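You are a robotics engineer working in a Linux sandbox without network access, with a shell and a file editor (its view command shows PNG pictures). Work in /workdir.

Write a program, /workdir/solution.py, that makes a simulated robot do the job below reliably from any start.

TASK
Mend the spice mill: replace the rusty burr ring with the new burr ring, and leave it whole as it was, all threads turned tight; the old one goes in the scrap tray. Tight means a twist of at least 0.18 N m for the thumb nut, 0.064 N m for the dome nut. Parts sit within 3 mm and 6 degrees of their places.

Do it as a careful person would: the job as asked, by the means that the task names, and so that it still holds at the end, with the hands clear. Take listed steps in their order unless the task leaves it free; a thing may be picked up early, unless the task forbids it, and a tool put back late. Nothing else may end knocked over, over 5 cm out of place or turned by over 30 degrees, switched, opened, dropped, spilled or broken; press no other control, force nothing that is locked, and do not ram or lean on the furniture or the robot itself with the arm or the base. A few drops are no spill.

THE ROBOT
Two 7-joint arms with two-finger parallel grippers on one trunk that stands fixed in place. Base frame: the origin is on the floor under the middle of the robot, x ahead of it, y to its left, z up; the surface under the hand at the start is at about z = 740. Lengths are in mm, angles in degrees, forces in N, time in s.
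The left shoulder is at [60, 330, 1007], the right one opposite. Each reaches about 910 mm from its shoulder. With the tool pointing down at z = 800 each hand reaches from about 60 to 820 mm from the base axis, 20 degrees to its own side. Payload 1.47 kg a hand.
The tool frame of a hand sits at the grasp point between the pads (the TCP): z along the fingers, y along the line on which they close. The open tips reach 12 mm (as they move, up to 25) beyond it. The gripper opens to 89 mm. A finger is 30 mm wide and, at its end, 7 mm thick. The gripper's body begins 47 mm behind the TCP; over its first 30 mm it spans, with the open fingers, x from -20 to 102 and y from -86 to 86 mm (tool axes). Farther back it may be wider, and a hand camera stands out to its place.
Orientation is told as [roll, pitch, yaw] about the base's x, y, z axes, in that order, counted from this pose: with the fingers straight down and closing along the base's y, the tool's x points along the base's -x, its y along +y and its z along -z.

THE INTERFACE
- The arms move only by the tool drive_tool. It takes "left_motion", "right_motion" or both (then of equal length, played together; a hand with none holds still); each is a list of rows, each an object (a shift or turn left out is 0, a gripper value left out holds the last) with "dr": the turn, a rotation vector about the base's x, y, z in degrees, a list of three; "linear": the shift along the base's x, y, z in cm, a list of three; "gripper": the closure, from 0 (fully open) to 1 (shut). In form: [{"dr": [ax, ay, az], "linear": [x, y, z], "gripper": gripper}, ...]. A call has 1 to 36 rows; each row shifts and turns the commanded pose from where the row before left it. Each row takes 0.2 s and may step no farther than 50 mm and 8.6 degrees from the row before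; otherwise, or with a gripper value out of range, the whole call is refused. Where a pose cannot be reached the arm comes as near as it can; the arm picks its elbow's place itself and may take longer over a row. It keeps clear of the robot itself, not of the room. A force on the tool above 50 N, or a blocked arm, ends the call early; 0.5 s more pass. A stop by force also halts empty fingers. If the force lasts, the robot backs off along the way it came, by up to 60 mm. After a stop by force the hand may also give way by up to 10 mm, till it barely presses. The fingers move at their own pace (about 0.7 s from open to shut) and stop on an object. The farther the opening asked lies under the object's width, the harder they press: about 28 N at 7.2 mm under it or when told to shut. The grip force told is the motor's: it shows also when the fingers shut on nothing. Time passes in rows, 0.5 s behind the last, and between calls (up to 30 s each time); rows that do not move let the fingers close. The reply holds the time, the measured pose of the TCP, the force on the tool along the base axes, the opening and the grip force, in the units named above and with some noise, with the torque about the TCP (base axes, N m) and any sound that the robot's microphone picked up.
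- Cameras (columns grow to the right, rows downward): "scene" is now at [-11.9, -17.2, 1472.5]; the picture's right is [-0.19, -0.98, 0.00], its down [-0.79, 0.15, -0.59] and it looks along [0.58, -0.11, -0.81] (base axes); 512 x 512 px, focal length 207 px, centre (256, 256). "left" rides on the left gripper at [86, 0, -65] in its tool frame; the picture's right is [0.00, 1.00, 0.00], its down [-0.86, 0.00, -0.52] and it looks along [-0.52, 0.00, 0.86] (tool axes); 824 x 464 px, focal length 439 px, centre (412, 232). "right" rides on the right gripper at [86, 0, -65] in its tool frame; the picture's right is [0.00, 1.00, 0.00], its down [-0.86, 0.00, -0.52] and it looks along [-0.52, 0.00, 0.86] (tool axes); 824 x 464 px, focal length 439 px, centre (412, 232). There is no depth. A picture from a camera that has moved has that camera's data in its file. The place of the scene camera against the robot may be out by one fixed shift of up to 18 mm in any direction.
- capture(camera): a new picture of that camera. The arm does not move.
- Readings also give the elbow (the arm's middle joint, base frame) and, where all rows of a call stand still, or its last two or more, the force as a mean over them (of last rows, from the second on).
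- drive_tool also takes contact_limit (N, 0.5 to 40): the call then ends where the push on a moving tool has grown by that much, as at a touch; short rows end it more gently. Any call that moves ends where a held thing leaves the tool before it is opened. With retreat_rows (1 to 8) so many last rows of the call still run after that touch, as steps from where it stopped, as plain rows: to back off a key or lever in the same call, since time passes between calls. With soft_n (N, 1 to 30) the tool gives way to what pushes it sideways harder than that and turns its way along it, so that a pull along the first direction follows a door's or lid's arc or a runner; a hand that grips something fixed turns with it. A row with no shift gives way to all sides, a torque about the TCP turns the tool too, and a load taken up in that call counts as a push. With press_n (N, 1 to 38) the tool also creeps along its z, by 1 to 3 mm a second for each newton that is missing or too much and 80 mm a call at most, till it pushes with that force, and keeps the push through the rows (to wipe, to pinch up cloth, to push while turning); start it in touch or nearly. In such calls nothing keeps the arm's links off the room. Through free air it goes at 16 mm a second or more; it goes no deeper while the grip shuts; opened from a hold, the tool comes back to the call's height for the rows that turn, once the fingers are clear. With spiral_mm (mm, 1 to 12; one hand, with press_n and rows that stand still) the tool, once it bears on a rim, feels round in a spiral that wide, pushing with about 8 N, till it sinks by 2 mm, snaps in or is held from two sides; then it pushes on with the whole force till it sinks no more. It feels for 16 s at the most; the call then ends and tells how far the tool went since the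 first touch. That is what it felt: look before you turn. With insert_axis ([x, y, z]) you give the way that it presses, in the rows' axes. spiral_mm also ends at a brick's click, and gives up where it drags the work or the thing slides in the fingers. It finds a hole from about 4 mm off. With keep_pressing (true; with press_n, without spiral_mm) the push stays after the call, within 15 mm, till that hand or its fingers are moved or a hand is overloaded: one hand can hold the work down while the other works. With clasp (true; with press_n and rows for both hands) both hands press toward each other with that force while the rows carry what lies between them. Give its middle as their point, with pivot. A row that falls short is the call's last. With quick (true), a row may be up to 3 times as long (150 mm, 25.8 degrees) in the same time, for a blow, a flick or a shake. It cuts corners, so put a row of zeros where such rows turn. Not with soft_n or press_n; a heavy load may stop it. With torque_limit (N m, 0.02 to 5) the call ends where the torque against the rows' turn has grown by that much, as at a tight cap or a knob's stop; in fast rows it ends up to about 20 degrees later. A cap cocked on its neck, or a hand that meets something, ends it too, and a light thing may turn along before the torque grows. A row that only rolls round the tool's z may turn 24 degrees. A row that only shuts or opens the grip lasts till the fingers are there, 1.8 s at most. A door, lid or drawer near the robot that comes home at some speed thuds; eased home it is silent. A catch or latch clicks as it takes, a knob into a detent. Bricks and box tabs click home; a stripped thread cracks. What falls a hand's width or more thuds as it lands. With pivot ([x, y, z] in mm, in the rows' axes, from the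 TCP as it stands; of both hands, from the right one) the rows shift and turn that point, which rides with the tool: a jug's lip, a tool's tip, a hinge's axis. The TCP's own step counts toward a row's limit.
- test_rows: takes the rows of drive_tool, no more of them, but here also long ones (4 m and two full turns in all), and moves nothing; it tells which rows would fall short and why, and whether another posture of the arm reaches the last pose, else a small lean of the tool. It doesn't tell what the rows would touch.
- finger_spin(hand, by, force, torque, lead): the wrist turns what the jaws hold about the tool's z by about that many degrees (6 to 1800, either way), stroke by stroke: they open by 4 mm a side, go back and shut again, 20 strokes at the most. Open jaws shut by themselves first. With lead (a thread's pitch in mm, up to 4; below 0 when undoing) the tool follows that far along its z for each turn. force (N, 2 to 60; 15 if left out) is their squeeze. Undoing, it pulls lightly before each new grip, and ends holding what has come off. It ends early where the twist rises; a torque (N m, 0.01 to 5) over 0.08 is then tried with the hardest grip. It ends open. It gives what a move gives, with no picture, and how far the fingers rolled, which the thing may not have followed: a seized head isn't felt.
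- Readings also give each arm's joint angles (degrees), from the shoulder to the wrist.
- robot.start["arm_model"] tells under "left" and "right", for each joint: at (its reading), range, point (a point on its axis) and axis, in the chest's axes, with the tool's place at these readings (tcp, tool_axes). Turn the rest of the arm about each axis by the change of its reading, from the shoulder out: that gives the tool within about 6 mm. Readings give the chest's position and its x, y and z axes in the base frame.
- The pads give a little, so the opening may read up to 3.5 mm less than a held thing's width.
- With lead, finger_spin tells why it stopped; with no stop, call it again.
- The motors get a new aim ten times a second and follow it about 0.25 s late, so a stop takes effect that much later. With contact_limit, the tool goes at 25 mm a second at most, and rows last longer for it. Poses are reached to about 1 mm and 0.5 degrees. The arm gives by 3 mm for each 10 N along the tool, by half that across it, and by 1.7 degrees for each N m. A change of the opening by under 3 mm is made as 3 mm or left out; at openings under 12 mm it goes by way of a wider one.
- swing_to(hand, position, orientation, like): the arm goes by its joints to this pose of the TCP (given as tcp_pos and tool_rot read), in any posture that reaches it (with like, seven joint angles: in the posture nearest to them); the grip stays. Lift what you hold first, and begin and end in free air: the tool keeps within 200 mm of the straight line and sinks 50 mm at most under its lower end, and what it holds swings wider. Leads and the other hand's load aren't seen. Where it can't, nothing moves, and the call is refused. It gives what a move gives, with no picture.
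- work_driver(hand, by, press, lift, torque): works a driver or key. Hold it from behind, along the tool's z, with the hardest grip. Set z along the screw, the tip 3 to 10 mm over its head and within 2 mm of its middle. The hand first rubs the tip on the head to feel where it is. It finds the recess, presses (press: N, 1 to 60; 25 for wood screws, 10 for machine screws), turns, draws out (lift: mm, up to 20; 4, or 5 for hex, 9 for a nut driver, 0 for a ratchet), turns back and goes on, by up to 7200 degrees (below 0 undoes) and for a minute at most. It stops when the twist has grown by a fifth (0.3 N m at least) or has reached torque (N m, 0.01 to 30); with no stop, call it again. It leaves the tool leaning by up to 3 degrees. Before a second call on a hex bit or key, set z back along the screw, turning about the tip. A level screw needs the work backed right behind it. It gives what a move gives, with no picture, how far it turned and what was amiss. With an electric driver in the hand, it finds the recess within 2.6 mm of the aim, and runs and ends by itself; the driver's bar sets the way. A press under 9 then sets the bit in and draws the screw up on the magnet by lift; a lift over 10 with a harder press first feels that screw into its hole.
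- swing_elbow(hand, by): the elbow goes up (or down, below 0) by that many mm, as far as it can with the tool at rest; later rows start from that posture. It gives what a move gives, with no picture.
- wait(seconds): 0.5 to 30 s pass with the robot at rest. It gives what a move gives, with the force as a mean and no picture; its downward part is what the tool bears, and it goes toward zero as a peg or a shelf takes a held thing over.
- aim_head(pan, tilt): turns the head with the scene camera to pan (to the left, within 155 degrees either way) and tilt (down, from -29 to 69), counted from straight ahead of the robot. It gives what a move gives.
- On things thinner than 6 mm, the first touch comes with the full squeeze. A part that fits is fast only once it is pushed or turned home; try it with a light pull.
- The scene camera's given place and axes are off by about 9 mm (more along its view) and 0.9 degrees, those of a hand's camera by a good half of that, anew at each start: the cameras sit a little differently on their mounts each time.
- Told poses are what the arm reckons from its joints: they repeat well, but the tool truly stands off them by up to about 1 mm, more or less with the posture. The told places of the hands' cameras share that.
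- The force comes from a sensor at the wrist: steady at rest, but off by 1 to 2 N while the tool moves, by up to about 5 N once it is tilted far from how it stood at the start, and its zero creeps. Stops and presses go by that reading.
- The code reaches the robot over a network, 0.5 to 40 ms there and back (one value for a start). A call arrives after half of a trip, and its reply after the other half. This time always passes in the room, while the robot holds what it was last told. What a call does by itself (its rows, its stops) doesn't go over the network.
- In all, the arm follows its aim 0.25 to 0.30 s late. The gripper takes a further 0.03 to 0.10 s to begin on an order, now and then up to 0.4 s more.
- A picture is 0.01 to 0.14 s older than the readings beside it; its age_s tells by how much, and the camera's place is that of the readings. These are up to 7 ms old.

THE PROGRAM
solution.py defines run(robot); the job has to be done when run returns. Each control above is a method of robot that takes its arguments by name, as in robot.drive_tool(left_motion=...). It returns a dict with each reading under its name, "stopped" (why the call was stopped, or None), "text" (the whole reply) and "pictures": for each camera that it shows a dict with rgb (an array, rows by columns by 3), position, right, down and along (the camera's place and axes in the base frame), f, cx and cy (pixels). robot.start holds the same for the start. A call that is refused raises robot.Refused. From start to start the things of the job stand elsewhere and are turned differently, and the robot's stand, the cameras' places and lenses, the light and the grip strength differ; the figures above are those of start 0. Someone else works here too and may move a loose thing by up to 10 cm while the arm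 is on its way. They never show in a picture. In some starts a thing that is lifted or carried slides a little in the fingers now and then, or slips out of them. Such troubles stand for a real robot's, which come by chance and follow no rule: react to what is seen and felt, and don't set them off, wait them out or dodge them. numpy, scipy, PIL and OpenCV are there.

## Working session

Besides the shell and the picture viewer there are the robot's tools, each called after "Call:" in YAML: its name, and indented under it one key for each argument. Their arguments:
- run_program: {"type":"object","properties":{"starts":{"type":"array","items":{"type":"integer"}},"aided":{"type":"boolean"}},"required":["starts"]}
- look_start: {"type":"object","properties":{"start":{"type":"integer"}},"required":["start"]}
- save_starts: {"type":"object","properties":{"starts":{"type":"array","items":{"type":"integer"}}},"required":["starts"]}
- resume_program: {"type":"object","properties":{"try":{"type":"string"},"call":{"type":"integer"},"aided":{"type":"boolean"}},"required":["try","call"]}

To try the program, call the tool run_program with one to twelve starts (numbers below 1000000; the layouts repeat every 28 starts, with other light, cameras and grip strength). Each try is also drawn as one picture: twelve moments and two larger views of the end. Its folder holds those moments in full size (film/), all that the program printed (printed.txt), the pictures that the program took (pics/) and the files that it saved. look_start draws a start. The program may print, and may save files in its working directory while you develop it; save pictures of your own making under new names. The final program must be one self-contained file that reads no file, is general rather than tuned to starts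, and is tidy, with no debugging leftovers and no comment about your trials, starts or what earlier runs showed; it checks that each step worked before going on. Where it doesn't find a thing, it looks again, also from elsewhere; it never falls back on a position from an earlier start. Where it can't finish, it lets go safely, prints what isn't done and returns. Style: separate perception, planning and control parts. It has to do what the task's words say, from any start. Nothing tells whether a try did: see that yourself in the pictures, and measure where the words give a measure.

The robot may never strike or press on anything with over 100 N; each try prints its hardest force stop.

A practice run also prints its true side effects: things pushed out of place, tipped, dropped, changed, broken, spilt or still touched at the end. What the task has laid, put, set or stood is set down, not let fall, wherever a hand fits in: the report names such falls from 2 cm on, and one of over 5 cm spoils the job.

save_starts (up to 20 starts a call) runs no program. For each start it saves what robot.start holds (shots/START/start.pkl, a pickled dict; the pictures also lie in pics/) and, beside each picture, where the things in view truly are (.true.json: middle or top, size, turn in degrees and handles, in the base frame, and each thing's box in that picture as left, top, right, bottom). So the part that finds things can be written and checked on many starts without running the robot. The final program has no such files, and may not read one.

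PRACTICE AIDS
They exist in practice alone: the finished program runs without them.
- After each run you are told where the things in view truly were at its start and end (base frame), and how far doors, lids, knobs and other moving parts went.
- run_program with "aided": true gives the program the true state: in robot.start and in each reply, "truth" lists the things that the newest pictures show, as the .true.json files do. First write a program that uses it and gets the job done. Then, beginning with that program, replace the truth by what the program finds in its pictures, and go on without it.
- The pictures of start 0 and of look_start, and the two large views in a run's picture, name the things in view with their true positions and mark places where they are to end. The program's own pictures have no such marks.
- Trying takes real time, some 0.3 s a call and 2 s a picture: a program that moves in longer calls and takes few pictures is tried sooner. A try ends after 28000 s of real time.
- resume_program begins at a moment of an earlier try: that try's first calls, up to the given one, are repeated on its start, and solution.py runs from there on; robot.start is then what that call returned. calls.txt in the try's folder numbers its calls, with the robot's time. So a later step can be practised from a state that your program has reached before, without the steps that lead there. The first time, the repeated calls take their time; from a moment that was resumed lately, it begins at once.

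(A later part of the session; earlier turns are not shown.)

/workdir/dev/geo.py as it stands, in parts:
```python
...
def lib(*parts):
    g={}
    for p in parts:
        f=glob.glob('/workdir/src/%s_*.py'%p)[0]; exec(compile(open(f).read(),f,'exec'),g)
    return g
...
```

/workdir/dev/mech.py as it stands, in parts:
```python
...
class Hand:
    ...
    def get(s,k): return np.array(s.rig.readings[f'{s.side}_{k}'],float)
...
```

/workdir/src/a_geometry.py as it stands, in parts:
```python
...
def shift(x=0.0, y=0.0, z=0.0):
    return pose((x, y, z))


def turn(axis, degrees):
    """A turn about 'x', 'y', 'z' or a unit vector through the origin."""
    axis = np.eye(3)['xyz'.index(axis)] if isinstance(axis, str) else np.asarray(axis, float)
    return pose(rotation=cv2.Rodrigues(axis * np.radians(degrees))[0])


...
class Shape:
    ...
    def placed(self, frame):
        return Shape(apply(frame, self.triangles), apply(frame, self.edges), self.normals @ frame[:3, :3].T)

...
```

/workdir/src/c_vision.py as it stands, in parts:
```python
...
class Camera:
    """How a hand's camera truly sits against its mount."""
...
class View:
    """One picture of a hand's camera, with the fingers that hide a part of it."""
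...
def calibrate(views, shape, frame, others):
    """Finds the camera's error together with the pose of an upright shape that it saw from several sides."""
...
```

```bash
cd /workdir; cat src/b_things.py
```

```text
# ======================================================================================
# The things of the job. The mill's frame lies on its axis, in the top of the wooden box;
# a part's frame lies on its axis, in its underside.
# ======================================================================================

BOX_HEIGHT = 82.0
STUDS = ((52.0, 52.0), (-52.0, -52.0))
STUD_HEIGHT = 18.0
PLATE = 4.0
BOSS_TOP = 72.0
HUB_HEIGHT = 7.0
SPINDLE_TOP = 90.5
SOCKET_DEPTH = 12.0
RING_HEIGHT = 26.0
KNOB = np.array([-80.0, 0.0, 26.0])
TRAY_FLOOR = 4.0


def dome_profile(radius, z0, z1):
    return [(radius * np.cos(a), z0 + (z1 - z0) * np.sin(a)) for a in np.radians([0, 20, 40, 60, 80])]


def rounded_rectangle(x, y, radius):
    arc = circle(radius, 16)
    corners = np.roll(rectangle(radius - x, x - radius, radius - y, y - radius), -1, 0)
    return np.concatenate([arc[np.arange(4 * k, 4 * k + 5) % 16] + corner for k, corner in enumerate(corners)])


def box_shape():
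    wall, socket = circle(66 / np.cos(np.radians(wrap(np.arange(24) * 15.0, 90))), 24), hexagon(44.8, 24)
    socket = np.roll(socket, 2, 0)
    shape = loft([(wall, 8 - BOX_HEIGHT), (wall, 0), (socket, 0), (socket, -SOCKET_DEPTH)])
    return shape + prism(rectangle(-80, 80, -80, 80), -BOX_HEIGHT, 8 - BOX_HEIGHT)


def hopper_shape():
    shape = prism(rectangle(-65, 65, -65, 65), 0, PLATE)
    for stud in STUDS:
        shape += lathe([(4, PLATE - 0.1), (4, PLATE + 0.05)], 16).placed(shift(*stud))
    shape += lathe([(30.5, PLATE), (30.5, 23.5), (43, 50), (43, 56), (39.8, 56), (28, 23.5), (28, PLATE)], 40, True)
    shape += prism(rectangle(-40, 40, -5.1, 5.1), 51, 55.9)
    return shape + lathe([(11, 48), (11, BOSS_TOP), (5.6, BOSS_TOP), (5.6, 48)], 24, True)


def crank_shape():
    hub, hole = circle(11, 24, 30), hexagon(8.8, 24)
    shape = loft([(hub, 0), (hub, 6.7), (hole, 6.7), (hole, 0)], True)
    shape += prism(rectangle(-88, -8, -7, 7), 0.6, 5.8)
    knob = lathe([(5.8, 5.8), (5.8, 10.8), (12, 18.4)] + dome_profile(12, 32.8, 39.8), 24)
    return shape + knob.placed(shift(KNOB[0]))


def spindle_shape():
    shank = hexagon(8.4, 24)
    cone, shaft, thread, tip = (circle(radius, 24, 30) for radius in (14.5, 5, 3, 2.7))
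    return loft([(cone, -SOCKET_DEPTH), (shaft, 9), (shaft, 73), (shank, 73), (shank, 78.2), (thread, 78.2),
                 (thread, SPINDLE_TOP - 0.7), (tip, SPINDLE_TOP)])


BOX = box_shape()
STUD = lathe([(3, 0), (3, STUD_HEIGHT - 0.7), (2.7, STUD_HEIGHT)], 16)
HOPPER = hopper_shape()
CRANK = crank_shape()
SPINDLE = spindle_shape()
THUMB_NUT = lathe([(6.3, 0), (6.3, 4), (13.2, 4), (13.2, 14), (3.25, 14), (3.25, 0)], 32, True)
DOME_NUT = lathe([(12, 0)] + dome_profile(12, 12, 20), 24)
RING = loft([(hexagon(44, 36), 0), (hexagon(44, 36), RING_HEIGHT), (circle(18.6, 36, 30), RING_HEIGHT),
             (circle(15, 36, 30), 0)], True)
TRAY = loft([(rounded_rectangle(60, 50, 12), 0), (rounded_rectangle(60, 50, 12), 25),
             (rounded_rectangle(57, 47, 9), 25), (rounded_rectangle(57, 47, 9), TRAY_FLOOR)])


def tip_depth(gap):
    """How far the fingertips reach beyond the TCP at this opening."""
    return float(np.interp(gap, [0, 14, 25, 36, 49, 67, 89], [24.3, 25.4, 25.1, 24.5, 23.2, 19.4, 12.2]))


def finger_shape(gap):
    """Both fingers with their knuckles in the tool's frame."""
    tip, inner, knuckle = tip_depth(gap), gap / 2 - 0.5, float(np.interp(gap, [30, 89], [68, 88]))
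    finger = loft([(rectangle(-15.5, 15.5, inner, outer), z) for outer, z in (
        (knuckle, -70), (knuckle, tip - 58), (inner + 18, tip - 42), (inner + 14, tip - 18), (inner + 8.5, tip - 17),
        (inner + 8.5, tip))])
    return finger + finger.placed(turn('z', 180))


def hand_shape(gap):
    """The fingers, the gripper's body with its camera, and the wrist."""
    shape = finger_shape(gap)
    for x0, x1, y, z0, z1 in ((-24, 24, 48, -150, -46), (-52, -20, 25, -110, -75), (20, 102, 18, -85, -50),
                              (-45, 45, 45, -300, -150)):
        shape += prism(rectangle(x0, x1, -y, y), z0, z1)
    return shape


class Thing:
    """Something in the scene. It lies by itself, or rides on a carrier: another thing or a hand."""

    def __init__(self, name, shape, period=360):
        self.name, self.shape, self.period = name, shape, period
        self.carrier = self.local = None

    @property
    def pose(self):
        return self.local if self.carrier is None else self.carrier.pose @ self.local

    def put(self, frame, carrier=None):
        self.carrier = carrier
        self.local = frame if carrier is None else inverse(carrier.pose) @ frame

    def rides_on(self, other):
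        return self is other or (isinstance(self.carrier, Thing) and self.carrier.rides_on(other))


class Part(Thing):
    """A part that comes off the mill.

    It sits on its base at a height, and is clear of it once it has been lifted by its rise.
    Its grips are poses of the tool in its own frame, and its width is what lies between the pads.
    """

    def __init__(self, name, shape, period, base, height, rise, width, grips):
        super().__init__(name, shape, period)
        self.base, self.height, self.rise, self.width, self.grips = base, height, rise, width, grips

    @property
    def seat(self):
        return self.base.pose @ shift(z=self.height)


class Nut(Part):
    """A nut with a 1 mm thread. It is turned home to a firm twist, well above the one that counts as tight."""

    def __init__(self, name, shape, base, height, rise, width, grip_height, tight, firm):
        super().__init__(name, shape, 0, base, height, rise, width, grips_from_above(grip_height))
        self.grip_height, self.tight, self.firm = grip_height, tight, firm
        self.twist = 0.0


def grips_from_above(height):
    return [shift(z=height) @ attitude(yaw) for yaw in range(0, 360, 30)]


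def ring_grips():
    """Grips on two flats, with the hand leant over so that the spindle passes the gripper's body."""
    return [shift(z=RING_HEIGHT) @ attitude(yaw, lean) @ shift(6, 0, -17)
            for lean in (40, 48) for yaw in range(30, 390, 60)]
```

```bash
cd /workdir; cat src/c_vision.py
```

```text
# ======================================================================================
# Perception: pictures, and the fitting of shapes to their edges
# ======================================================================================

CAMERA_MOUNT = shift(86, 0, -65) @ turn('y', -31.0) @ turn('z', 90)


class Camera:
    """How a hand's camera truly sits against its mount."""

    def __init__(self):
        self.error = np.eye(4)
        self.calibrated = False


class View:
    """One picture of a hand's camera, with the fingers that hide a part of it."""

    def __init__(self, picture, camera, tcp, gap):
        axes = np.column_stack([picture['right'], picture['down'], picture['along']])
        self.tool = pose(tcp, Rotation.from_matrix(axes).as_matrix() @ CAMERA_MOUNT[:3, :3].T)
        self.camera = camera
        self.focal = float(picture['f'])
        self.centre = np.array([picture['cx'], picture['cy']], float) - 0.5
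        self.fingers = finger_shape(gap).placed(self.tool)
        self.tones, self.contrast = tones_of(np.asarray(picture['rgb'], np.float32))
        self.size = np.array(self.contrast.shape[::-1])

    @property
    def pose(self):
        return self.tool @ CAMERA_MOUNT @ self.camera.error

    @property
    def eye(self):
        return self.pose[:3, 3]

    def project(self, points):
        local = apply(inverse(self.pose), points)
        return local[..., :2] / np.maximum(local[..., 2:], 1.0) * self.focal + self.centre

    def scale(self, point):
        """Pixels to the mm at a point."""
        return self.focal / max(apply(inverse(self.pose), point)[2], 50.0)

    def contains(self, pixels, border=4):
        return np.all((pixels >= border) & (pixels <= self.size - 1 - border), -1)

    def silhouette(self, shapes, margin=3):
        """The pixels that show the fingers or one of the shapes."""
        mask = np.zeros(self.contrast.shape, np.uint8)
        for shape in [self.fingers, *shapes]:
            for corners in np.clip(self.project(shape.triangles), -9000, 9000).round().astype(np.int32):
                cv2.fillConvexPoly(mask, corners, 1)
        return cv2.dilate(mask, np.ones((2 * margin + 1,) * 2, np.uint8)) > 0

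    def hidden(self, points, shapes, slack=1.0):
        """Which points lie behind the fingers or one of the shapes."""
        triangles = np.concatenate([shape.triangles for shape in [self.fingers, *shapes]]) - self.eye
        normals = np.cross(triangles[:, 1] - triangles[:, 0], triangles[:, 2] - triangles[:, 0])
        offsets = np.sum(normals * triangles[:, 0], 1)
        triangles, normals, offsets = (values[offsets < 0] for values in (triangles, normals, offsets))
        rays = points - self.eye
        rays *= 1 - slack / np.linalg.norm(rays, axis=1, keepdims=True)
        covered = rays @ normals.T < offsets
        for k in range(3):
            covered &= rays @ np.cross(triangles[:, k], triangles[:, k - 1]).T >= 0
        return covered.any(1)

    def edge_field(self, others=None):
        """At each pixel, the direction of its edge as a vector of twice the angle; blank on the other shapes."""
        dx, dy = (cv2.Sobel(self.tones, -1, *order) / 4 for order in ((1, 0), (0, 1)))
        xx, yy, xy = ((first * second).sum(2) for first, second in ((dx, dx), (dy, dy), (dx, dy)))
        field = np.dstack([xx - yy, 2 * xy]) / (xx + yy + (1.5 * self.contrast) ** 2)[..., None]
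        if others is not None:
            field[self.silhouette(others, 2)] = 0
        return field


def tones_of(rgb):
    """Lightness and two colour differences on a log scale, and the step in them that stands out of the grain."""
    smooth = cv2.GaussianBlur(rgb, (0, 0), 0.7) + 14
    red, green, blue = np.moveaxis(np.log(smooth), 2, 0)
    tones = np.dstack([(red + green + blue) / 3, 0.9 * (red - green), 0.6 * (green - blue)])
    level = cv2.blur(smooth.mean(2), (7, 7))
    grain = np.median(np.linalg.norm(tones[2:] - tones[:-2], axis=2) * level[1:-1])
    return tones, np.hypot(0.022, 1.5 * grain / level).astype(np.float32)


def sample(image, pixels):
    """Reads an image between its pixels; outside of it, zeros."""
    flat = np.asarray(pixels, np.float32).reshape(-1, 2)
    rows = np.concatenate([flat, np.zeros((256 - len(flat) % 256, 2), np.float32)]).reshape(-1, 256, 2)
    values = cv2.remap(image, rows, None, cv2.INTER_LINEAR)
    return values.reshape(-1, *image.shape[2:])[:len(flat)].reshape(*pixels.shape[:-1], *image.shape[2:])


class Trace:
    """Points along the edges that draw a shape in a view, in the shape's own frame.

    Where the other shapes are given, only points that the picture shows are kept.
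    """

    def __init__(self, view, shape, frame, others=None, most=500):
        self.view = view
        edges = shape.outline(apply(inverse(frame), view.eye))
        ends = view.project(apply(frame, edges))
        lengths = np.minimum(np.linalg.norm(ends[:, 1] - ends[:, 0], axis=1), 300)
        reached = np.cumsum(lengths)
        marks = np.arange(0.1, reached[-1], max(2.5, reached[-1] / most))
        index = np.searchsorted(reached, marks)
        along = edges[index, 1] - edges[index, 0]
        points = edges[index, 1] - along * ((reached[index] - marks) / lengths[index])[:, None]
        placed = apply(frame, points)
        shown = view.contains(view.project(placed)) | (others is None)
        shown[shown] = ~view.hidden(placed[shown], [shape.placed(frame), *(others or [])])
        self.points = points[shown]
        self.tangents = (along / np.linalg.norm(along, axis=1, keepdims=True))[shown]

    def __len__(self):
        return len(self.points)

    def pixels(self, frame):
        """Where the points fall in the picture, and the directions across their edges."""
        pixels = self.view.project(apply(frame, self.points))
        along = self.view.project(apply(frame, self.points + 0.2 * self.tangents)) - pixels
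        along /= np.linalg.norm(along, axis=1, keepdims=True) + 1e-9
        return pixels, along[:, ::-1] * [1, -1]

    def agreement(self, frame, shifts, field):
        """For each shift of the frame, how well an edge field runs along the points."""
        x, y = self.pixels(frame)[1].T
        values = sample(field, self.view.project(apply(frame, self.points) + shifts[:, None]))
        return (values[..., 0] @ (x * x - y * y) + values[..., 1] @ (2 * x * y)) / (len(self) + 10)

    def match(self, frame, reach):
        """Finds each point's nearest clear edge; keeps its line in the picture and a weight."""
        pixels, self.across = self.pixels(frame)
        offsets = np.arange(-reach - 1.5, reach + 1.51, 0.5)
        lines = np.clip(pixels[:, None] + offsets[:, None] * self.across[:, None], 1, self.view.size - 2)
        along = self.across[:, None, ::-1] * [1, -1]
        tones = sum(sample(self.view.tones, lines + side * along) for side in (-1, 0, 1)) / 3
        strength = np.linalg.norm(tones[:, 4:] - tones[:, :-4], axis=2)
        before, here, after, offsets = strength[:, :-2], strength[:, 1:-1], strength[:, 2:], offsets[3:-3]
        contrast = sample(self.view.contrast, pixels)[:, None] + 1e-3
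        clear = here ** 2 / (here ** 2 + contrast ** 2) * ((here >= before) & (here > after))
        best = np.argmax(clear * np.exp(-0.5 * (offsets / (0.7 * reach)) ** 2), 1)
        before, here, after, self.weights = (values[np.arange(len(best)), best]
                                             for values in (before, here, after, clear))
        found = offsets[best] + 0.25 * (before - after) / np.minimum(before - 2 * here + after, -1e-6)
        self.levels = np.sum(pixels * self.across, 1) + np.where(self.weights > 0, found, 0)

    def misses(self, frame):
        return np.sum(self.view.project(apply(frame, self.points)) * self.across, 1) - self.levels

    def support(self, frame):
        """For each point, from 0 to 1, how clearly an edge passes through it."""
        self.match(frame, 2.5)
        return self.weights * np.exp(-0.5 * (self.misses(frame) / 0.9) ** 2)


Sighting = collections.namedtuple('Sighting', 'pose support points')


def sighting(traces, frame):
    support = np.concatenate([trace.support(frame) for trace in traces])
    return Sighting(frame, float(support.sum() / (len(support) + 8)), len(support))


def robust_fit(misses, start, spread, weights, scale):
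    """Reweighted least squares on small parameters, which are expected within their spread of zero."""
    free = np.flatnonzero(spread)
    base = misses(start)
    slopes = np.column_stack([(misses(start + 1e-4 * unit) - base) / 1e-4 for unit in np.eye(len(start))[free]])
    springs = 3 / spread[free] ** 2
    step = np.zeros(len(free))
    for _ in range(5):
        trust = weights / (1 + ((base + slopes @ step) / scale) ** 2) ** 2
        normal = slopes.T @ (slopes * trust[:, None]) + np.diag(springs)
        step = np.linalg.solve(normal, -springs * start[free] - slopes.T @ (trust * base))
    result = start.copy()
    result[free] += step
    return result


def freedom(shifts, turns):
    """How far a pose may be off: three shifts in mm and three turns in degrees; 0 holds it fast."""
    return np.concatenate([shifts, np.radians(turns)])


LEVEL = freedom((8, 8, 0), (0, 0, 10))


def fit(views, shape, frame, spread=LEVEL, others=(), pivot=None, reaches=(5, 4, 3, 2, 2)):
    """Moves a shape onto the edges in the views, along and about the axes of a pivot or its own."""
    pivot = frame if pivot is None else pivot

    def moved(change):
        return pivot @ nudge(change) @ inverse(pivot) @ frame

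    change = np.zeros(6)
    for turn_number, reach in enumerate(reaches):
        if turn_number % 3 == 0:
            traces = [Trace(view, shape, moved(change), others) for view in views]
        for trace in traces:
            trace.match(moved(change), reach)
        change = robust_fit(lambda trial: np.concatenate([trace.misses(moved(trial)) for trace in traces]), change,
                            spread, np.concatenate([trace.weights for trace in traces]), reach / 2.5)
    return sighting(traces, moved(change))


def grid(*spans):
    """All combinations of steps; each span is (reach, step)."""
    axes = [np.arange(-round(reach / step), round(reach / step) + 1) * step for reach, step in spans]
    return np.stack(np.meshgrid(*axes, indexing='ij'), -1).reshape(-1, len(axes))


def sweep(view, shape, frames, shifts, field, others=None):
    """For each of the frames, its best shift on an edge field; gives (agreement, frame), the best first."""
    found = []
    for frame in frames:
        scores = Trace(view, shape, frame, others, 160).agreement(frame, shifts, field)
        found.append((scores.max(), pose(shifts[scores.argmax()]) @ frame))
    return sorted(found, key=lambda entry: -entry[0])


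def blurred(field, pixels):
    return cv2.GaussianBlur(field, (0, 0), max(pixels, 1.0))


def search_step(shape):
    """The steps, in mm and in degrees, that a search for this shape may take."""
    step = float(np.clip(shape.radius / 9, 1.5, 6))
    return step, float(np.degrees(2 * step / shape.radius))


def fit_nearby(view, shape, frame, reach, swing, spread=LEVEL, others=()):
    """Finds a shape that has moved in its plane by up to a reach in mm and a swing in degrees."""
    step, turn_step = search_step(shape)
    step = min(step, reach / 3)
    field = blurred(view.edge_field(), step * view.scale(frame[:3, 3]))
    frames = [frame @ turn('z', yaw) for (yaw,) in grid((swing, turn_step))]
    guesses = sweep(view, shape, frames, grid((reach, step), (reach, step), (0, 1)), field, others)
    return max((fit([view], shape, guess, spread, others) for guess in [frame, guesses[0][1]]),
               key=lambda seen: seen.support)


def search(views, shape, stances, centre, reach, others=(), possible=None):
    """Searches a square of a level plane for a shape in one of its stances; gives sightings, the best first."""
    step, _ = search_step(shape)
    tile = 100.0
    shifts = grid((tile / 2, step), (tile / 2, step), (0, 1))
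    guesses = []
    for view in views:
        field, found = view.edge_field(others), []
        for middle in centre + grid((reach, tile), (reach, tile), (0, 1)):
            places = shifts if possible is None else shifts[possible(middle + shifts)]
            places = places[view.contains(view.project(middle + places))]
            if len(places):
                frames = [pose(middle) @ stance for stance in stances]
                found += sweep(view, shape, frames, places, blurred(field, step * view.scale(middle)))[:2]
        guesses += sorted(found, key=lambda entry: -entry[0])[:4]
    sightings = [fit(views, shape, guess, LEVEL, others, pose(guess[:3, 3]), (7, 5, 4, 3, 2, 2))
                 for _, guess in guesses]
    return sorted(sightings, key=lambda seen: -seen.support)


def calibrate(views, shape, frame, others):
    """Finds the camera's error together with the pose of an upright shape that it saw from several sides."""
    camera = views[0].camera
    traces = [own_trace(view, shape, frame, others) for view in views]
    spread = np.concatenate([freedom((8, 8, 15), (1.5, 1.5, 1.5)), freedom((30, 30, 10), (0, 0, 10))])

    def misses(change):
        camera.error = nudge(change[:6])
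        return np.concatenate([trace.misses(frame @ nudge(change[6:])) for trace in traces])

    change = np.zeros(12)
    for reach in (30, 12, 6, 3, 2, 2, 2):
        if reach <= 3:
            traces = [Trace(view, shape, frame @ nudge(change[6:]), others) for view in views]
            for trace in traces:
                trace.match(frame @ nudge(change[6:]), reach)
        change = robust_fit(misses, change, spread, np.concatenate([trace.weights for trace in traces]), reach / 2.5)
        misses(change)
    return sighting(traces, frame @ nudge(change[6:]))


def own_trace(view, shape, frame, others):
    """Matches a shape's edges in one view, wherever the camera's unknown error has put them."""
    field = view.edge_field()
    ray = apply(inverse(view.pose), frame[:3, 3])
    axes = view.pose[:3, :3] @ np.column_stack([[1, 0, 0], [0, 1, 0], ray / ray[2]])
    for reach, step, blur in ((24, 2.4, 4.0), (4, 0.8, 1.5)):
        shifts = grid((reach, step), (reach, step), (1.3 * reach, 2 * step)) @ axes.T
        frame = sweep(view, shape, [frame], shifts, blurred(field, blur), others)[0][1]
    frame = fit([view], shape, frame, freedom((5, 5, 5), (2, 2, 3)), others).pose
    trace = Trace(view, shape, frame, others)
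    trace.match(frame, 2)
    return trace
```

```bash
cd /workdir; cat dev/geo.py; echo -----; cat dev/off.py; echo -----; cat dev/mech.py; echo ----; cat dev/lg.py dev/show.py; ls runs; ls runs/016_start13 | tr '\n' ' '
```

```text
import sys,pickle,glob
sys.path.insert(0,'/workdir/dev')
import numpy as np
def lib(*parts):
    g={}
    for p in parts:
        f=glob.glob('/workdir/src/%s_*.py'%p)[0]; exec(compile(open(f).read(),f,'exec'),g)
    return g
def crop(im,c,half,sc,flip=True,gamma=0.7):
    import cv2
    M=np.array([[sc,0,(half-c[0])*sc],[0,sc,(half-c[1])*sc]],float)
    o=cv2.warpAffine(im,M,(int(2*half*sc),int(2*half*sc)),flags=cv2.INTER_CUBIC)
    return (255*(o/255.)**gamma).astype(np.uint8),M
def overlay(view,pixsets,c=None,half=100,sc=4,gamma=0.7,flip=True):
    import cv2
    if c is None: c=np.concatenate(pixsets).mean(0)
    o,M=crop(view.rgb,c,half,sc,gamma=gamma)
    cols=[(0,255,0),(0,255,255),(255,255,0),(255,0,255)]
    for i,px in enumerate(pixsets):
        for q in px@M[:,:2].T+M[:,2]:
            cv2.circle(o,(int(round(q[0]*16)),int(round(q[1]*16))),14,cols[i%4],-1,cv2.LINE_AA,4)
    return o[::-1,::-1].copy() if flip else o
def mont(ims,cols,out='/workdir/dev/v.png'):
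    import cv2
    ims=list(ims)
    while len(ims)%cols: ims.append(np.zeros_like(ims[0]))
    cv2.imwrite(out,np.vstack([np.hstack(ims[i:i+cols]) for i in range(0,len(ims),cols)])[:,:,::-1])
np.set_printoptions(suppress=True,precision=2,linewidth=200)
-----
from geo import *
import time,os
g=lib('a','b','c'); globals().update(g)
def load(f,cam):
    r=pickle.load(open(f,'rb')); h=list(r['pictures'])[0]; st=r['state']
    v=View(r['pictures'][h],cam,st[h+'_finger_gap']); v.truth=r['truth']; v.state=st; v.hand=h
    v.tool[:3,3]=st[h+'_tcp_pos']; v.told=v.tool@CAMERA_MOUNT; v.fingers=finger_shape(st[h+'_finger_gap']).placed(v.tool)
    return v
def fit_view(v,shape,frame):
    for spans,blur in ((((16,2),(16,2),(24,4)),3.),(((3,.75),(3,.75),(8,1.5)),1.2)):
        t=Trace(v,shape,frame); c=apply(inverse(v.pose),apply(frame,t.points)).mean(0)
        o=grid(*spans)@(v.pose[:3,:3]@np.column_stack([[1,0,0],[0,1,0],c/c[2]])).T
        frame=pose(o[t.agreement(frame,o,blur).argmax()])@frame
    t=Trace(v,shape,frame)
    for reach in (4,4,3,3,2):
        t.match(frame,reach)
        st=robust_step(lambda x:t.misses(frame@nudge(x)),6,t.weights,reach/2.5,(np.array([.1,.1,.1,3e3,3e3,3e3]),np.zeros(6)))
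        frame=frame@nudge(st)
    return t,frame
def bundle(views,shape,frame):
    cam=views[0].camera; ts=[]
    for v in views: ts.append(fit_view(v,shape,frame)[0])
    for it,reach in enumerate((20,8,3,2,2,2)):
        if it==2: ts=[Trace(v,shape,frame) for v in views]
        if it>=2:
            for t in ts: t.match(frame,reach)
        e0=cam.error
        def m(x):
            cam.error=e0@nudge(x[:6]); f=frame@nudge([*x[6:9],0,0,x[9]]); return np.concatenate([t.misses(f) for t in ts])
        st=robust_step(m,10,np.concatenate([t.weights for t in ts]),reach/2.5,(np.full(10,1e-3),np.zeros(10)))
        cam.error=e0@nudge(st[:6]); frame=frame@nudge([*st[6:9],0,0,st[9]])
    return ts,frame
def vec(T): return np.r_[T[:3,3],Rotation.from_matrix(T[:3,:3]).as_rotvec(degrees=True)]
MILL=BOX+HOPPER+THUMB_NUT.placed(shift(52,52,4))+THUMB_NUT.placed(shift(-52,-52,4))+DOME_NUT.placed(shift(0,0,79))+CRANK.placed(shift(0,0,72.3)@turn('y',-2.6))
def truth(v,name): return [t for t in v.truth if name in t['name'] and 'centre' in t]
def calibrated(s):
    f=f'/workdir/dev/cal{s}.npy'; cam=Camera()
    if not os.path.exists(f):
        vs=[load(f'/workdir/runs/016_start{s}/cal{i}.pkl',cam) for i in range(5)]
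        c=truth(vs[0],'hopper')[0]['centre']; ts,F=bundle(vs,MILL,shift(c[0],c[1],822))
        print(s,'cam',vec(cam.error),'mill',vec(F)-[c[0],c[1],822,0,0,0],np.array([t.support(F).mean() for t in ts]))
        np.save(f,[cam.error,F])
    cam.error,F=np.load(f); return cam,F
def pic(s,n,cam): return load(f'/workdir/runs/016_start{s}/{n}.pkl',cam)
def planar(v,shape,frame,others=(),dof=(0,1,5),reaches=(5,4,3,2,2)):
    dof=list(dof); t=Trace(v,shape,frame,others,2.5)
    def full(x): o=np.zeros(6); o[dof]=x; return o
    for reach in reaches:
        t.match(frame,reach)
        st=robust_step(lambda x:t.misses(frame@nudge(full(x))),len(dof),t.weights,reach/2.5,(np.array([.1,.1,.1,30,30,30])[dof],np.zeros(len(dof))))
        frame=frame@nudge(full(st))
    return t,frame
if __name__=='__main__':
    for s in (13,10,23,41,38,51,12,24): calibrated(s)
    ims=[]
    for s in (13,24):
        cam,F=calibrated(s)
        sock=loft([(hexagon(46),-12),(hexagon(46),0),(hexagon(45.9),0),(hexagon(45.9),-12)],True)
        for n,sh,fr,c,half in (('socket2',sock+SPINDLE,F,[0,0,30],110),('old_near',RING,F@shift(0,0,-12),[0,0,10],110),('shank',SPINDLE+HOPPER,F,[0,0,76],55)):
            v=pic(s,n,cam); t=Trace(v,sh,fr,spacing=4*half/110)
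            ims.append(overlay(v,[t.pixels(fr)[0]],v.project(apply(F,c)),half,275/half))
    mont(ims,3)
-----
import pickle,builtins
LOG=open('log.txt','w')
np.set_printoptions(suppress=True,precision=2,linewidth=200)
def log(*a): print(*a,file=LOG,flush=True)
def vec(T): return np.r_[T[:3,3],yaw_of(T)].round(1)
class Rig:
    def __init__(s,robot):
        s.robot=robot; s.readings=dict(robot.start); s.n=0
        s.hands={h:Hand(s,h) for h in ('left','right')}
    def call(s,name,**k):
        r=getattr(s.robot,name)(**k); s.readings.update(r); s.n+=1
        e=[l for l in r['text'].split('\n') if not l.startswith(('left_','right_','chest','head','time','left joints','right joints'))]
        if e and name!='capture': log('   !',s.n,e)
        return r
    def tr(s,*names):
        o=[t for t in s.readings['truth'] if 'centre' in t and any(n in t['name'] for n in names)]
        for t in o: log('      ',t['name'],t['centre'],'yaw',t['yaw'],'tilt',t['tilt'],t['foot_top_z'])
        return o
class Hand:
    def __init__(s,rig,side):
        s.rig,s.side=rig,side; s.aim=s.pose
        s.shoulder=np.array(rig.readings['chest position'])+rig.readings['arm_model'][side]['point'][0]
    def get(s,k): return np.array(s.rig.readings[f'{s.side}_{k}'],float)
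    @property
    def pose(s): return pose(s.get('tcp_pos'),Rotation.from_euler('xyz',s.get('tool_rot'),degrees=True).as_matrix())@turn('y',180)
    def log(s,t=''): log(s.rig.n,t,s.side,'t',s.rig.readings['time'],s.get('tcp_pos'),s.get('tool_rot'),'F',s.get('contact_force'),'T',s.get('torque'),'gap',s.get('finger_gap'),s.get('grip_force'),'elb',s.get('elbow')[2],'j67',s.get('joint angles')[5:])
    def drive(s,rows,**k):
        for i in range(0,len(rows),36):
            r=s.rig.call('drive_tool',**{s.side+'_motion':rows[i:i+36]},**k)
            if r['stopped']: break
        for row in rows:
            s.aim=pose(s.aim[:3,3]+10*np.array(row.get('linear',[0,0,0])),Rotation.from_rotvec(row.get('dr',[0,0,0]),degrees=True).as_matrix()@s.aim[:3,:3])
        m=s.pose
        if r['stopped'] or 'press_n' in k or distance(m,s.aim)>1.0: s.aim[:3,3]=m[:3,3]
        if r['stopped'] or np.linalg.norm(turn_between(m,s.aim))>.5: s.aim[:3,:3]=m[:3,:3]
        return r['stopped']
    def rows(s,a,b,step):
        dy=wrap(yaw_of(b)-yaw_of(a))
        if abs(dy)>40:
            est=180+s.get('joint angles')[6]*(1 if s.side=='left' else -1)
            az0,az1=(bearing(x[:3,3]-s.shoulder) for x in (a,b))
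            dy=az1+(yaw_of(b)-az1)%360-az0-est-wrap(yaw_of(a)-az0-est)
        rest=turn_between(turn('z',-yaw_of(a))@a,turn('z',-yaw_of(b))@b)
        n=int(np.ceil(max(1,distance(a,b)/step,np.hypot(dy,np.linalg.norm(rest))/8)))
        P=[turn('z',yaw_of(a)+dy*t)@nudge([0,0,0,*np.radians(rest*t)])@turn('z',-yaw_of(a))@a for t in np.linspace(0,1,n+1)]
        return [{'linear':((b[:3,3]-a[:3,3])/n/10).tolist(),'dr':turn_between(p,q).tolist()} for p,q in zip(P,P[1:])]
    def move(s,*goals,step=35,gap=None,still=0,**k):
        rows=[];a=s.aim
        for b in goals: rows+=s.rows(a,b,step); a=b
        if gap is not None: rows[0]['gripper']=1-gap/88.8
        st=s.drive(rows+[{}]*still,**k); s.log('move'); return st
    def by(s,dz,**k): return s.move(shift(0,0,dz)@s.aim,**k)
    def grip(s,gap): s.drive([{'gripper':1-gap/88.8}]); s.log('grip')
    def snap(s,name):
        s.drive([{}]); r=dict(s.rig.call('capture',camera=s.side)); r['state']={k:v for k,v in s.rig.readings.items() if k not in('pictures','arm_model')}
        pickle.dump(r,open(name+'.pkl','wb'))
    def roll(s,deg,step=22):
        n=int(np.ceil(abs(deg)/step)); ax=-s.aim[:3,2]; return [{'dr':(ax*deg/n).tolist()}]*n
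def at(p,yaw,lean=0,off=(0,0,0)): return pose(p)@attitude(yaw,lean)@pose(-np.array(off,float))
def zat(T,z): T=T.copy(); T[2,3]=z; return T
def travel(h,goal,z,**k): h.move(zat(h.aim,max(z,h.aim[2,3])),zat(goal,max(z,goal[2,3])),goal,**k)
def G(g): return {'gripper':1-g/88.8}
def unscrew(h,rig,span,dia,name):
    turns=0
    for more in (5.9,.5,.5,.5,.5,1):
        n=int(round(more*360/span)); one=[G(dia-9)]+h.roll(span)+[{},G(dia+9)]+h.roll(-span)+[{'linear':[0,0,span/3600]}]
        per=36//len(one)
        for i in range(0,n,per): h.drive(one*min(per,n-i))
        turns+=n*span/360; h.grip(dia-9); z=h.aim.copy(); st=h.by(9,step=1.5,contact_limit=2.5 if 'dome' in name else 4); log('turns',turns); rig.tr(name,'spindle')
        if not st and ('thumb' in name or turns>6.6): return
        h.move(z,step=3); h.grip(dia+9)
def screw(h,rig,span,dia,name,target,other=None):
    z0=h.aim[2,3]
    for i in range(int(9*360/span)):
        h.drive([G(dia-4)]); st=h.drive(h.roll(-span,15),torque_limit=0.08); h.log('stroke %d'%i)
        if i%4==0 or st: rig.tr(name)
        y=yaw_of(h.aim)
        if i==0 and not st: y0=y+span
        if st and i*span>3*360:
            h.grip(dia-12)
            for k in range(14):
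                T=[]
                for j in range(3): h.drive([{},{}]); T.append(float(h.get('torque')[2]))
                log('tq',round(yaw_of(h.pose),1),T,other.get('mean force') if other else '',other.get('torque') if other else '');rig.tr(name,*(['spindle','crank'] if other else []))
                if np.mean(T)>target: break
                h.drive(h.roll(-2.5))
            return
        h.drive([G(dia+9)]+h.roll((y0-y)%360 if st else span)+[{'linear':[0,0,-span/3600]}])
def setdown(h,goal,z,opening):
    travel(h,shift(0,0,8)@goal,z,step=25); h.by(-14,step=1.2,contact_limit=3); p=h.aim.copy(); h.grip(opening); h.by(70); return p
def pickup(h,goal,z,opening,closed,name):
    travel(h,shift(0,0,40)@goal,z,gap=opening); h.snap(name+'_table'); h.move(shift(0,0,8)@goal); h.move(goal,step=3,contact_limit=5); h.grip(closed)
def insert(h,rig,goal,above,z,name,names,limit=4,**sp):
    travel(h,shift(0,0,above+6)@goal,z,step=25); h.snap(name+'_over'); rig.tr(*names)
    st=h.by(-above-9,step=1.2,contact_limit=limit); rig.tr(*names); log('left to go',h.pose[2,3]-goal[2,3])
    if h.pose[2,3]-goal[2,3]>sp.pop('ok',2):
        h.snap(name+'_stuck'); h.drive([{}]*3,press_n=8,spiral_mm=3,insert_axis=[0,0,-1]); h.log('spiral'); rig.tr(*names); log('left to go',h.pose[2,3]-goal[2,3])
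    h.snap(name+'_in')
def run(robot):
    rig=Rig(robot); a,b=rig.hands['left'],rig.hands['right']
    m=np.array(rig.tr('hopper')[0]['centre']); m[2]=0
    tray=rig.tr('scrap tray')[0]
    b.move(at([330,-330,1100],0))
    az=bearing(m-a.shoulder)
    for i,(y,l,z) in enumerate([(45,0,985),(135,0,975),(150,30,980),(225,0,975),(300,0,975)]): a.move(at(m+[0,0,z],az+y,l)); a.snap('cal%d'%i)
    def holder(zk=0):
        k=at(m+[-80,0,917+zk],20,-60,(0,0,13))
        b.move(k@shift(0,0,-70),gap=50); b.snap('knob%d'%rig.n); b.move(k,step=10,contact_limit=5); b.grip(18); rig.tr('crank','spindle')
    def unhold(): b.grip(50); b.move(b.aim@shift(0,0,-70)); b.move(at([m[0]-250,-250,1100],0))
    holder()
    log('== dome off'); a.move(at(m+[0,0,975],az+45),gap=34); a.move(at(m+[0,0,928],az+45),step=10)
    unscrew(a,rig,270,24,'dome'); a.by(18,step=3); a.snap('dome_off'); rig.tr('dome','spindle','crank')
    dz=a.pose[2,3]-rig.tr('dome')[0]['foot_top_z'][0]
    pd=setdown(a,at(m+[62,125,740+dz],270),985,36)
    log('== crank off'); cg=at(m+[-30,0,894+1+25.4-1.5],180)
    travel(a,shift(0,0,40)@cg,985,gap=28); a.snap('crank_pre'); a.move(cg,step=5,contact_limit=5); a.grip(5); rig.tr('crank','spindle'); unhold(); a.snap('crank_held')
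    a.by(30,step=2,contact_limit=10); a.snap('crank_off'); rig.tr('crank','spindle')
    pc=setdown(a,at(m+[-10,130,740+26.4],180),975,28); rig.tr('crank')
    pn=[]
    for i,(sx,y) in enumerate(((1,225),(-1,45))):
        log('== thumb off',i); p=m+[52*sx,52*sx,855]
        travel(a,at(p+[0,0,30],y-40),975,gap=35); a.snap('thumb_pre%d'%i); a.move(at(p,y-40),step=8)
        unscrew(a,rig,80,26,'thumb'); a.by(15,step=3); a.snap('thumb_off%d'%i)
        pn.append(setdown(a,at(m+[104+42*i,125,769],270),975,36))
    log('== hopper off'); hg=at(m+[0,0,903],180)
    travel(a,shift(0,0,45)@hg,975,gap=40); a.snap('hop_pre'); a.move(hg,step=8); a.grip(8); a.snap('hop_held'); a.by(100,step=4,contact_limit=15); a.snap('hop_off'); rig.tr('hopper','spindle','rusty')
    ph=setdown(a,at(m+[-180,105,903-82],180),1005,40); rig.tr('hopper')
    log('== ring out'); L=28; off=(-5,0,17); rg=at(m+[0,0,836],150,L,off)
    travel(a,shift(0,0,110)@rg,975,gap=58); a.snap('old_pre'); a.move(shift(0,0,12)@rg,step=12,contact_limit=5); a.snap('old_near'); a.move(rg,step=2,contact_limit=5); a.grip(34); a.snap('old_held')
    a.by(25,step=2,contact_limit=25); rig.tr('rusty','spindle'); a.by(90,step=6,contact_limit=10); a.snap('old_off'); rig.tr('rusty','spindle')
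    setdown(a,at([*tray['centre'][:2],744+26],150,L,off),985,56); a.snap('tray'); rig.tr('rusty','tray')
    travel(a,at(m+[0,0,950],150,L,off),985); a.snap('socket'); a.move(at(m+[0,0,950],150)); a.snap('socket2')
    log('== ring in'); n=rig.tr('new burr')[0]; y=n['yaw']+30; y=150+wrap(y-150,60)
    pickup(a,at([*n['centre'][:2],766],y,L,off),985,58,34,'new'); a.snap('new_held')
    travel(a,shift(0,0,115)@rg,985,step=25); a.snap('new_top'); a.move(shift(0,0,25)@rg,step=5,contact_limit=5)
    insert(a,rig,rg,12,0,'new',['new','spindle']); a.grip(58); a.move(shift(0,0,110)@rg,step=15); a.snap('new_done'); rig.tr('new','spindle')
    log('== hopper on'); pickup(a,ph,990,40,8,'hop'); travel(a,shift(0,0,100)@hg,1003,step=25); a.snap('hop_top'); rig.tr('hopper','spindle')
    a.move(shift(0,0,50)@hg,step=6,contact_limit=5); a.snap('hop_mid')
    insert(a,rig,hg,42,0,'hop',['hopper','spindle']); a.grip(40); a.by(50); a.snap('hop_done'); rig.tr('hopper','spindle','new')
    for i,(sx,y) in enumerate(((1,225),(-1,45))):
        log('== thumb on',i); p=m+[52*sx,52*sx,855]
        pickup(a,pn[i],975,36,17,'thumb%d'%i)
        insert(a,rig,at(p+[0,0,6],y+40),8,975,'thumb%d'%i,['thumb'],3,ok=4)
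        screw(a,rig,80,26,'thumb',0.26); a.grip(35); a.by(40); a.snap('thumb_done%d'%i)
    log('== crank on'); travel(a,at(m+[0,0,945],180),975); a.snap('shank'); sp=rig.tr('spindle')[0]; y=wrap(sp['yaw'],60)
    pickup(a,pc,975,28,5,'crank'); cg2=pose(m)@turn('z',y)@pose(-m)@cg
    insert(a,rig,shift(0,0,1.5)@cg2,19,975,'crank',['crank','spindle'],3)
    n=int(abs(y)/4)+1
    for i in range(n): a.move(pose(m)@turn('z',-y/n)@pose(-m)@a.aim)
    rig.tr('crank','spindle'); holder(3); a.grip(28); a.by(50); a.snap('crank_done'); rig.tr('crank','spindle')
    log('== dome on'); pickup(a,pd,985,36,15,'dome')
    insert(a,rig,at(m+[0,0,907+dz],az+315),8,985,'dome',['dome','spindle'],3,ok=4)
    screw(a,rig,270,24,'dome',0.12,b); a.grip(35); a.by(50); unhold(); a.snap('end'); rig.tr('')
----
import sys,re
f=sys.argv[1]; a=sys.argv[2]; b=sys.argv[3] if len(sys.argv)>3 else '@@@'
on=False
for l in open(f):
    if b in l and on: break
    if a in l: on=True
    if not on: continue
    l=re.sub(r"'stops so far: \d+',? ?",'',l.rstrip())
    if re.match(r'\s*! \d+ \[\]',l): continue
    l=l.replace("the force on the tool changed by as much as was asked; the commanded pose now lies on the row's line, as far along as the tool got",'TOUCH')
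    l=re.sub(r'\s+',' ',l).replace('[ ','[').replace(' ]',']')
    l=re.sub(r' elb .*','',l)
    print(l[:230])
import sys,pickle,cv2,numpy as np
# usage: show.py out scale file...
def load(f):
    r=pickle.load(open(f,'rb')); p=list(r['pictures'].values())[0]; return p
if __name__=='__main__':
    out=sys.argv[1]; sc=float(sys.argv[2]); ims=[]
    for f in sys.argv[3:]:
        im=load(f)['rgb'][::-1,::-1]
        im=(255*(im/255.)**0.7).astype(np.uint8)
        im=cv2.resize(im,None,fx=sc,fy=sc,interpolation=cv2.INTER_CUBIC)
        cv2.putText(im,f.split('/')[-1],(5,20),0,0.6,(255,255,0),1); ims.append(im)
    c=1 if sc>1.2 else 2
    while len(ims)%c: ims.append(np.zeros_like(ims[0]))
    cv2.imwrite(out,np.vstack([np.hstack(ims[i:i+c]) for i in range(0,len(ims),c)])[:,:,::-1])
003_start0
004_start0
005_start0
006_start0
007_start0
008_start0
009_start0
010_start0
011_start0
012_start0
013_start0
014_start1
014_start16
014_start17
014_start22
014_start26
014_start4
015_start12
016_start10
016_start12
016_start13
016_start23
016_start24
016_start38
016_start41
016_start51
017_start0
017_start24
cal0.pkl cal1.pkl cal2.pkl cal3.pkl cal4.pkl calls.txt crank_done.pkl crank_held.pkl crank_in.pkl crank_off.pkl crank_over.pkl crank_pre.pkl crank_table.pkl dome_in.pkl dome_off.pkl dome_over.pkl dome_stuck.pkl dome_table.pkl end.pkl film film.png hop_done.pkl hop_held.pkl hop_in.pkl hop_mid.pkl hop_off.pkl hop_over.pkl hop_pre.pkl hop_stuck.pkl hop_table.pkl hop_top.pkl knob17.pkl knob523.pkl log.txt new_done.pkl new_held.pkl new_in.pkl new_over.pkl new_stuck.pkl new_table.pkl new_top.pkl old_held.pkl old_near.pkl old_off.pkl old_pre.pkl pics printed.txt shank.pkl socket.pkl socket2.pkl solution.py thumb0_in.pkl thumb0_over.pkl thumb0_table.pkl thumb1_in.pkl thumb1_over.pkl thumb1_stuck.pkl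 thumb1_table.pkl thumb_done0.pkl thumb_done1.pkl thumb_off0.pkl thumb_off1.pkl thumb_pre0.pkl thumb_pre1.pkl tray.pkl 
```

View /workdir/start0/pics/000_scene.png

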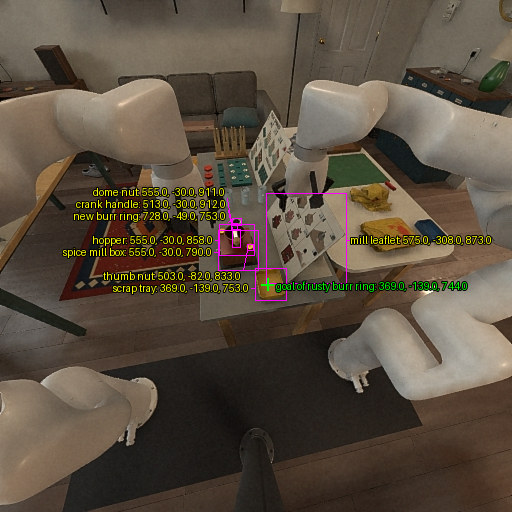

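```bash
cd /workdir; cat > dev/off.py <<'EOF'
from geo import *
import time,os
g=lib('a','b','c'); globals().update(g)
def view_of(r,cam,st=None):
    h=list(r['pictures'])[0]; st=st or r['state']
    v=View(r['pictures'][h],cam,st[h+'_tcp_pos'],st[h+'_finger_gap']); v.truth=r.get('truth'); v.state=st; v.hand=h; v.rgb=np.asarray(r['pictures'][h]['rgb'])
    return v
def load(f,cam): return view_of(pickle.load(open(f,'rb')),cam)
def vec(T): return np.r_[T[:3,3],Rotation.from_matrix(T[:3,:3]).as_rotvec(degrees=True)]
def truth(v,name): return [t for t in v.truth if name in t['name'] and 'centre' in t]
def calibrated(s):
    cam=Camera(); cam.error,F=np.load(f'/workdir/dev/cal{s}.npy'); return cam,F
def pic(s,n,cam): return load(f'/workdir/runs/016_start{s}/{n}.pkl',cam)
STARTS=(13,10,23,41,38,51,12,24)
BODY=BOX+HOPPER+THUMB_NUT.placed(shift(52,52,4))+THUMB_NUT.placed(shift(-52,-52,4))
TOP=DOME_NUT.placed(shift(0,0,79))+CRANK.placed(shift(0,0,72.3))
EOF
cat > dev/t1.py <<'EOF'
from off import *
for s in STARTS:
    cam0,F0=calibrated(s); cam=Camera(); vs=[pic(s,f'cal{i}',cam) for i in range(5)]
    c=truth(vs[0],'hopper')[0]; t=time.time()
    G=shift(c['centre'][0]+6,c['centre'][1]-5,822)@turn('z',2)
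    r=calibrate(vs,BODY,G,[TOP.placed(G)])
    print(s,'cam',vec(cam.error),'d',vec(cam.error)-vec(cam0.error),'mill',vec(r.pose)-[*c['centre'][:2],822,0,0,0],round(r.support,2),round(time.time()-t,1))
EOF
cd dev; python t1.py; python - <<'EOF'
import pickle,json
r=pickle.load(open('/workdir/runs/016_start13/cal0.pkl','rb'))
for t in r['truth']: print(t)
EOF
```

```text
13 cam [-3.63 -0.43 -3.23  0.05  0.06  0.76] d [-0.03 -0.    0.01  0.01  0.01  0.  ] mill [ 0.27  0.04 -0.03  0.    0.    0.01] 0.77 0.5
10 cam [-1.66  0.57 -3.77 -0.7  -0.09 -0.03] d [-0.1   0.08 -0.01  0.02  0.02  0.01] mill [-0.03  0.17 -0.2   0.    0.   -0.01] 0.76 0.5
23 cam [-2.59 -3.04 -4.99  0.57  0.28 -0.29] d [ 0.   -0.02 -0.08 -0.01  0.    0.01] mill [0.   0.23 0.23 0.   0.   0.04] 0.76 0.5
41 cam [-0.11  3.35  8.46  0.36 -0.01  0.51] d [-0.06  0.17  0.    0.03  0.02 -0.03] mill [-1.19 -0.02  0.12  0.    0.   -0.18] 0.77 0.5
38 cam [-3.96 -0.77  4.77 -0.42 -0.09  0.35] d [-0.01  0.08 -0.14  0.   -0.    0.02] mill [ 0.03  0.34 -0.27  0.    0.    0.01] 0.71 0.5
51 cam [-1.68  2.91  6.22  0.04  0.16  0.16] d [-0.01 -0.05 -0.05 -0.02  0.    0.02] mill [ 0.09 -0.22 -0.69  0.    0.    0.01] 0.79 0.5
12 cam [ 0.74  6.8  -5.97 -0.16 -0.    0.44] d [-0.13  0.03  0.02  0.    0.03 -0.02] mill [-0.56  1.97  0.58  0.    0.   -0.49] 0.74 0.5
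24 cam [-8.82 -1.81  0.83  0.43  0.15  0.03] d [-0.06  0.1  -0.09  0.01  0.02 -0.01] mill [-0.07  0.47 -0.23  0.    0.    0.08] 0.76 0.5
{'name': 'spice drawer', 'centre': [555.0, 45.0, 771.0], 'size': [60.0, 126.0, 43.0], 'yaw': -180.0, 'tilt': 0, 'foot_top_z': [750.0, 793.0]}
{'name': 'burr spindle', 'centre': [555.0, 20.0, 861.0], 'size': [29.0, 29.0, 102.0], 'yaw': -180.0, 'tilt': 1, 'foot_top_z': [810.0, 913.0]}
{'name': 'new burr ring', 'centre': [746.0, -48.0, 753.0], 'size': [44.0, 51.0, 26.0], 'yaw': 47.0, 'tilt': 0, 'foot_top_z': [740.0, 766.0]}
{'name': 'hopper', 'centre': [555.0, 20.0, 858.0], 'size': [130.0, 130.0, 72.0], 'yaw': -180.0, 'tilt': 0, 'foot_top_z': [822.0, 894.0]}
{'name': 'crank handle', 'centre': [513.0, 20.0, 912.0], 'size': [102.0, 24.0, 40.0], 'yaw': -180.0, 'tilt': 3, 'foot_top_z': [890.0, 935.0]}
{'name': 'thumb nut', 'centre': [607.0, 72.0, 833.0], 'size': [26.0, 26.0, 14.0], 'yaw': -180.0, 'tilt': 0, 'foot_top_z': [826.0, 840.0]}
{'name': 'thumb nut', 'centre': [503.0, -32.0, 833.0], 'size': [26.0, 26.0, 14.0], 'yaw': -180.0, 'tilt': 0, 'foot_top_z': [826.0, 840.0]}
{'name': 'dome nut', 'centre': [555.0, 20.0, 911.0], 'size': [24.0, 24.0, 20.0], 'yaw': -180.0, 'tilt': 1, 'foot_top_z': [901.0, 921.0]}
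{'name': 'rusty burr ring', 'centre': [555.0, 20.0, 823.0], 'size': [44.0, 51.0, 26.0], 'yaw': -180.0, 'tilt': 0, 'foot_top_z': [810.0, 836.0]}
{'name': 'scrap tray', 'top': [386.0, -81.0, 744.0], 'size': [114.0, 94.0], 'yaw': 180.0}
{'name': 'spice mill box', 'centre': [555.0, 20.0, 790.0], 'size': [160.0, 160.0, 100.0], 'yaw': -180.0, 'tilt': 0, 'foot_top_z': [740.0, 840.0]}
{'name': 'scrap tray', 'centre': [386.0, -81.0, 753.0], 'size': [120.0, 100.0, 26.0], 'yaw': 180.0, 'tilt': 0, 'foot_top_z': [740.0, 766.0]}
{'name': 'mill leaflet', 'centre': [575.0, -258.0, 873.0], 'size': [420.0, 193.0, 265.0], 'yaw': -180.0, 'tilt': 0, 'foot_top_z': [740.0, 1005.0]}
{'name': 'treat beaker', 'centre': [895.0, 20.0, 782.0], 'size': [68.0, 46.0, 84.0], 'yaw': -180.0, 'tilt': 0, 'foot_top_z': [740.0, 824.0]}
{'name': 'treat beaker', 'centre': [895.0, -70.0, 782.0], 'size': [68.0, 46.0, 84.0], 'yaw': -180.0, 'tilt': 0, 'foot_top_z': [740.0, 824.0]}
{'name': 'treat beaker', 'centre': [895.0, -160.0, 782.0], 'size': [68.0, 46.0, 84.0], 'yaw': -180.0, 'tilt': 0, 'foot_top_z': [740.0, 824.0]}
```

```bash
cd /workdir; python dev/show.py dev/v2.png 0.7 runs/014_start17/left{0,1,2,3,4,5}.pkl; cat runs/014_start17/solution.py | tail -30
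```

```text
    r=robot.wait(seconds=0.5); robot.start.update(r)
    return Arm(robot),Arm(robot,'right')
SH={'left':np.array([60,330,1007.]),'right':np.array([60,-330,1007.])}
def reach_ok(h,p,rpy):
    R=rot_of(rpy); w=p-247*R[:,2]-SH[h]; a=w@R[:,2]; r=np.linalg.norm(w-a*R[:,2])
    return 648.7-np.hypot(r-76,a)
def clamp(h,p,rpy):
    p=np.array(p,float)
    while reach_ok(h,p,rpy)<15:
        d=SH[h]-p; d[2]=0; p+=5*d/np.linalg.norm(d)
    return p
def run(robot):
    import time,os
    t0=time.time(); print('wall',t0,os.getcwd(),os.path.exists('/workdir/dev/base.py'),os.cpu_count())
    a=Arm(robot); b=Arm(robot,'right'); b.rpy[2]+=360
    m=np.array([t for t in things(robot.start) if t['name']=='hopper'][0]['centre']); m[2]=0
    for me,ot in ((a,b),(b,a)):
        s=1 if ot.h=='left' else -1
        ot.go([330,s*380,1120]); me.last=ot.last
        az=np.degrees(np.arctan2(*(m-SH[me.h])[1::-1]))
        V=[(45,0,1050,0),(45,0,975,0),(135,0,975,0),(180,30,980,-20),(225,0,975,0),(315,0,975,0),(330,-20,1000,0)]
        if me.h=='right': V=V[::-1]
        for i,(y,l,z,d) in enumerate(V):
            rp=[0,l,az+y]; p=clamp(me.h,m+[0,0,z],rp)
            me.go(p,rp); print('  err',me.p-p,me.get('joint angles'),me.get('elbow'))
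            if i==2:
                for k in range(3): me.go(p,rp); print('  err',me.p-p,me.rpy-rp)
            me.snap(f'{me.h}{i}')
        me.go(clamp(me.h,m+[0,0,1100],[0,0,0]),[0,0,az+(60 if me.h=='left' else 300)]); ot.last=me.last
    print('wall',time.time(),time.time()-t0)
```

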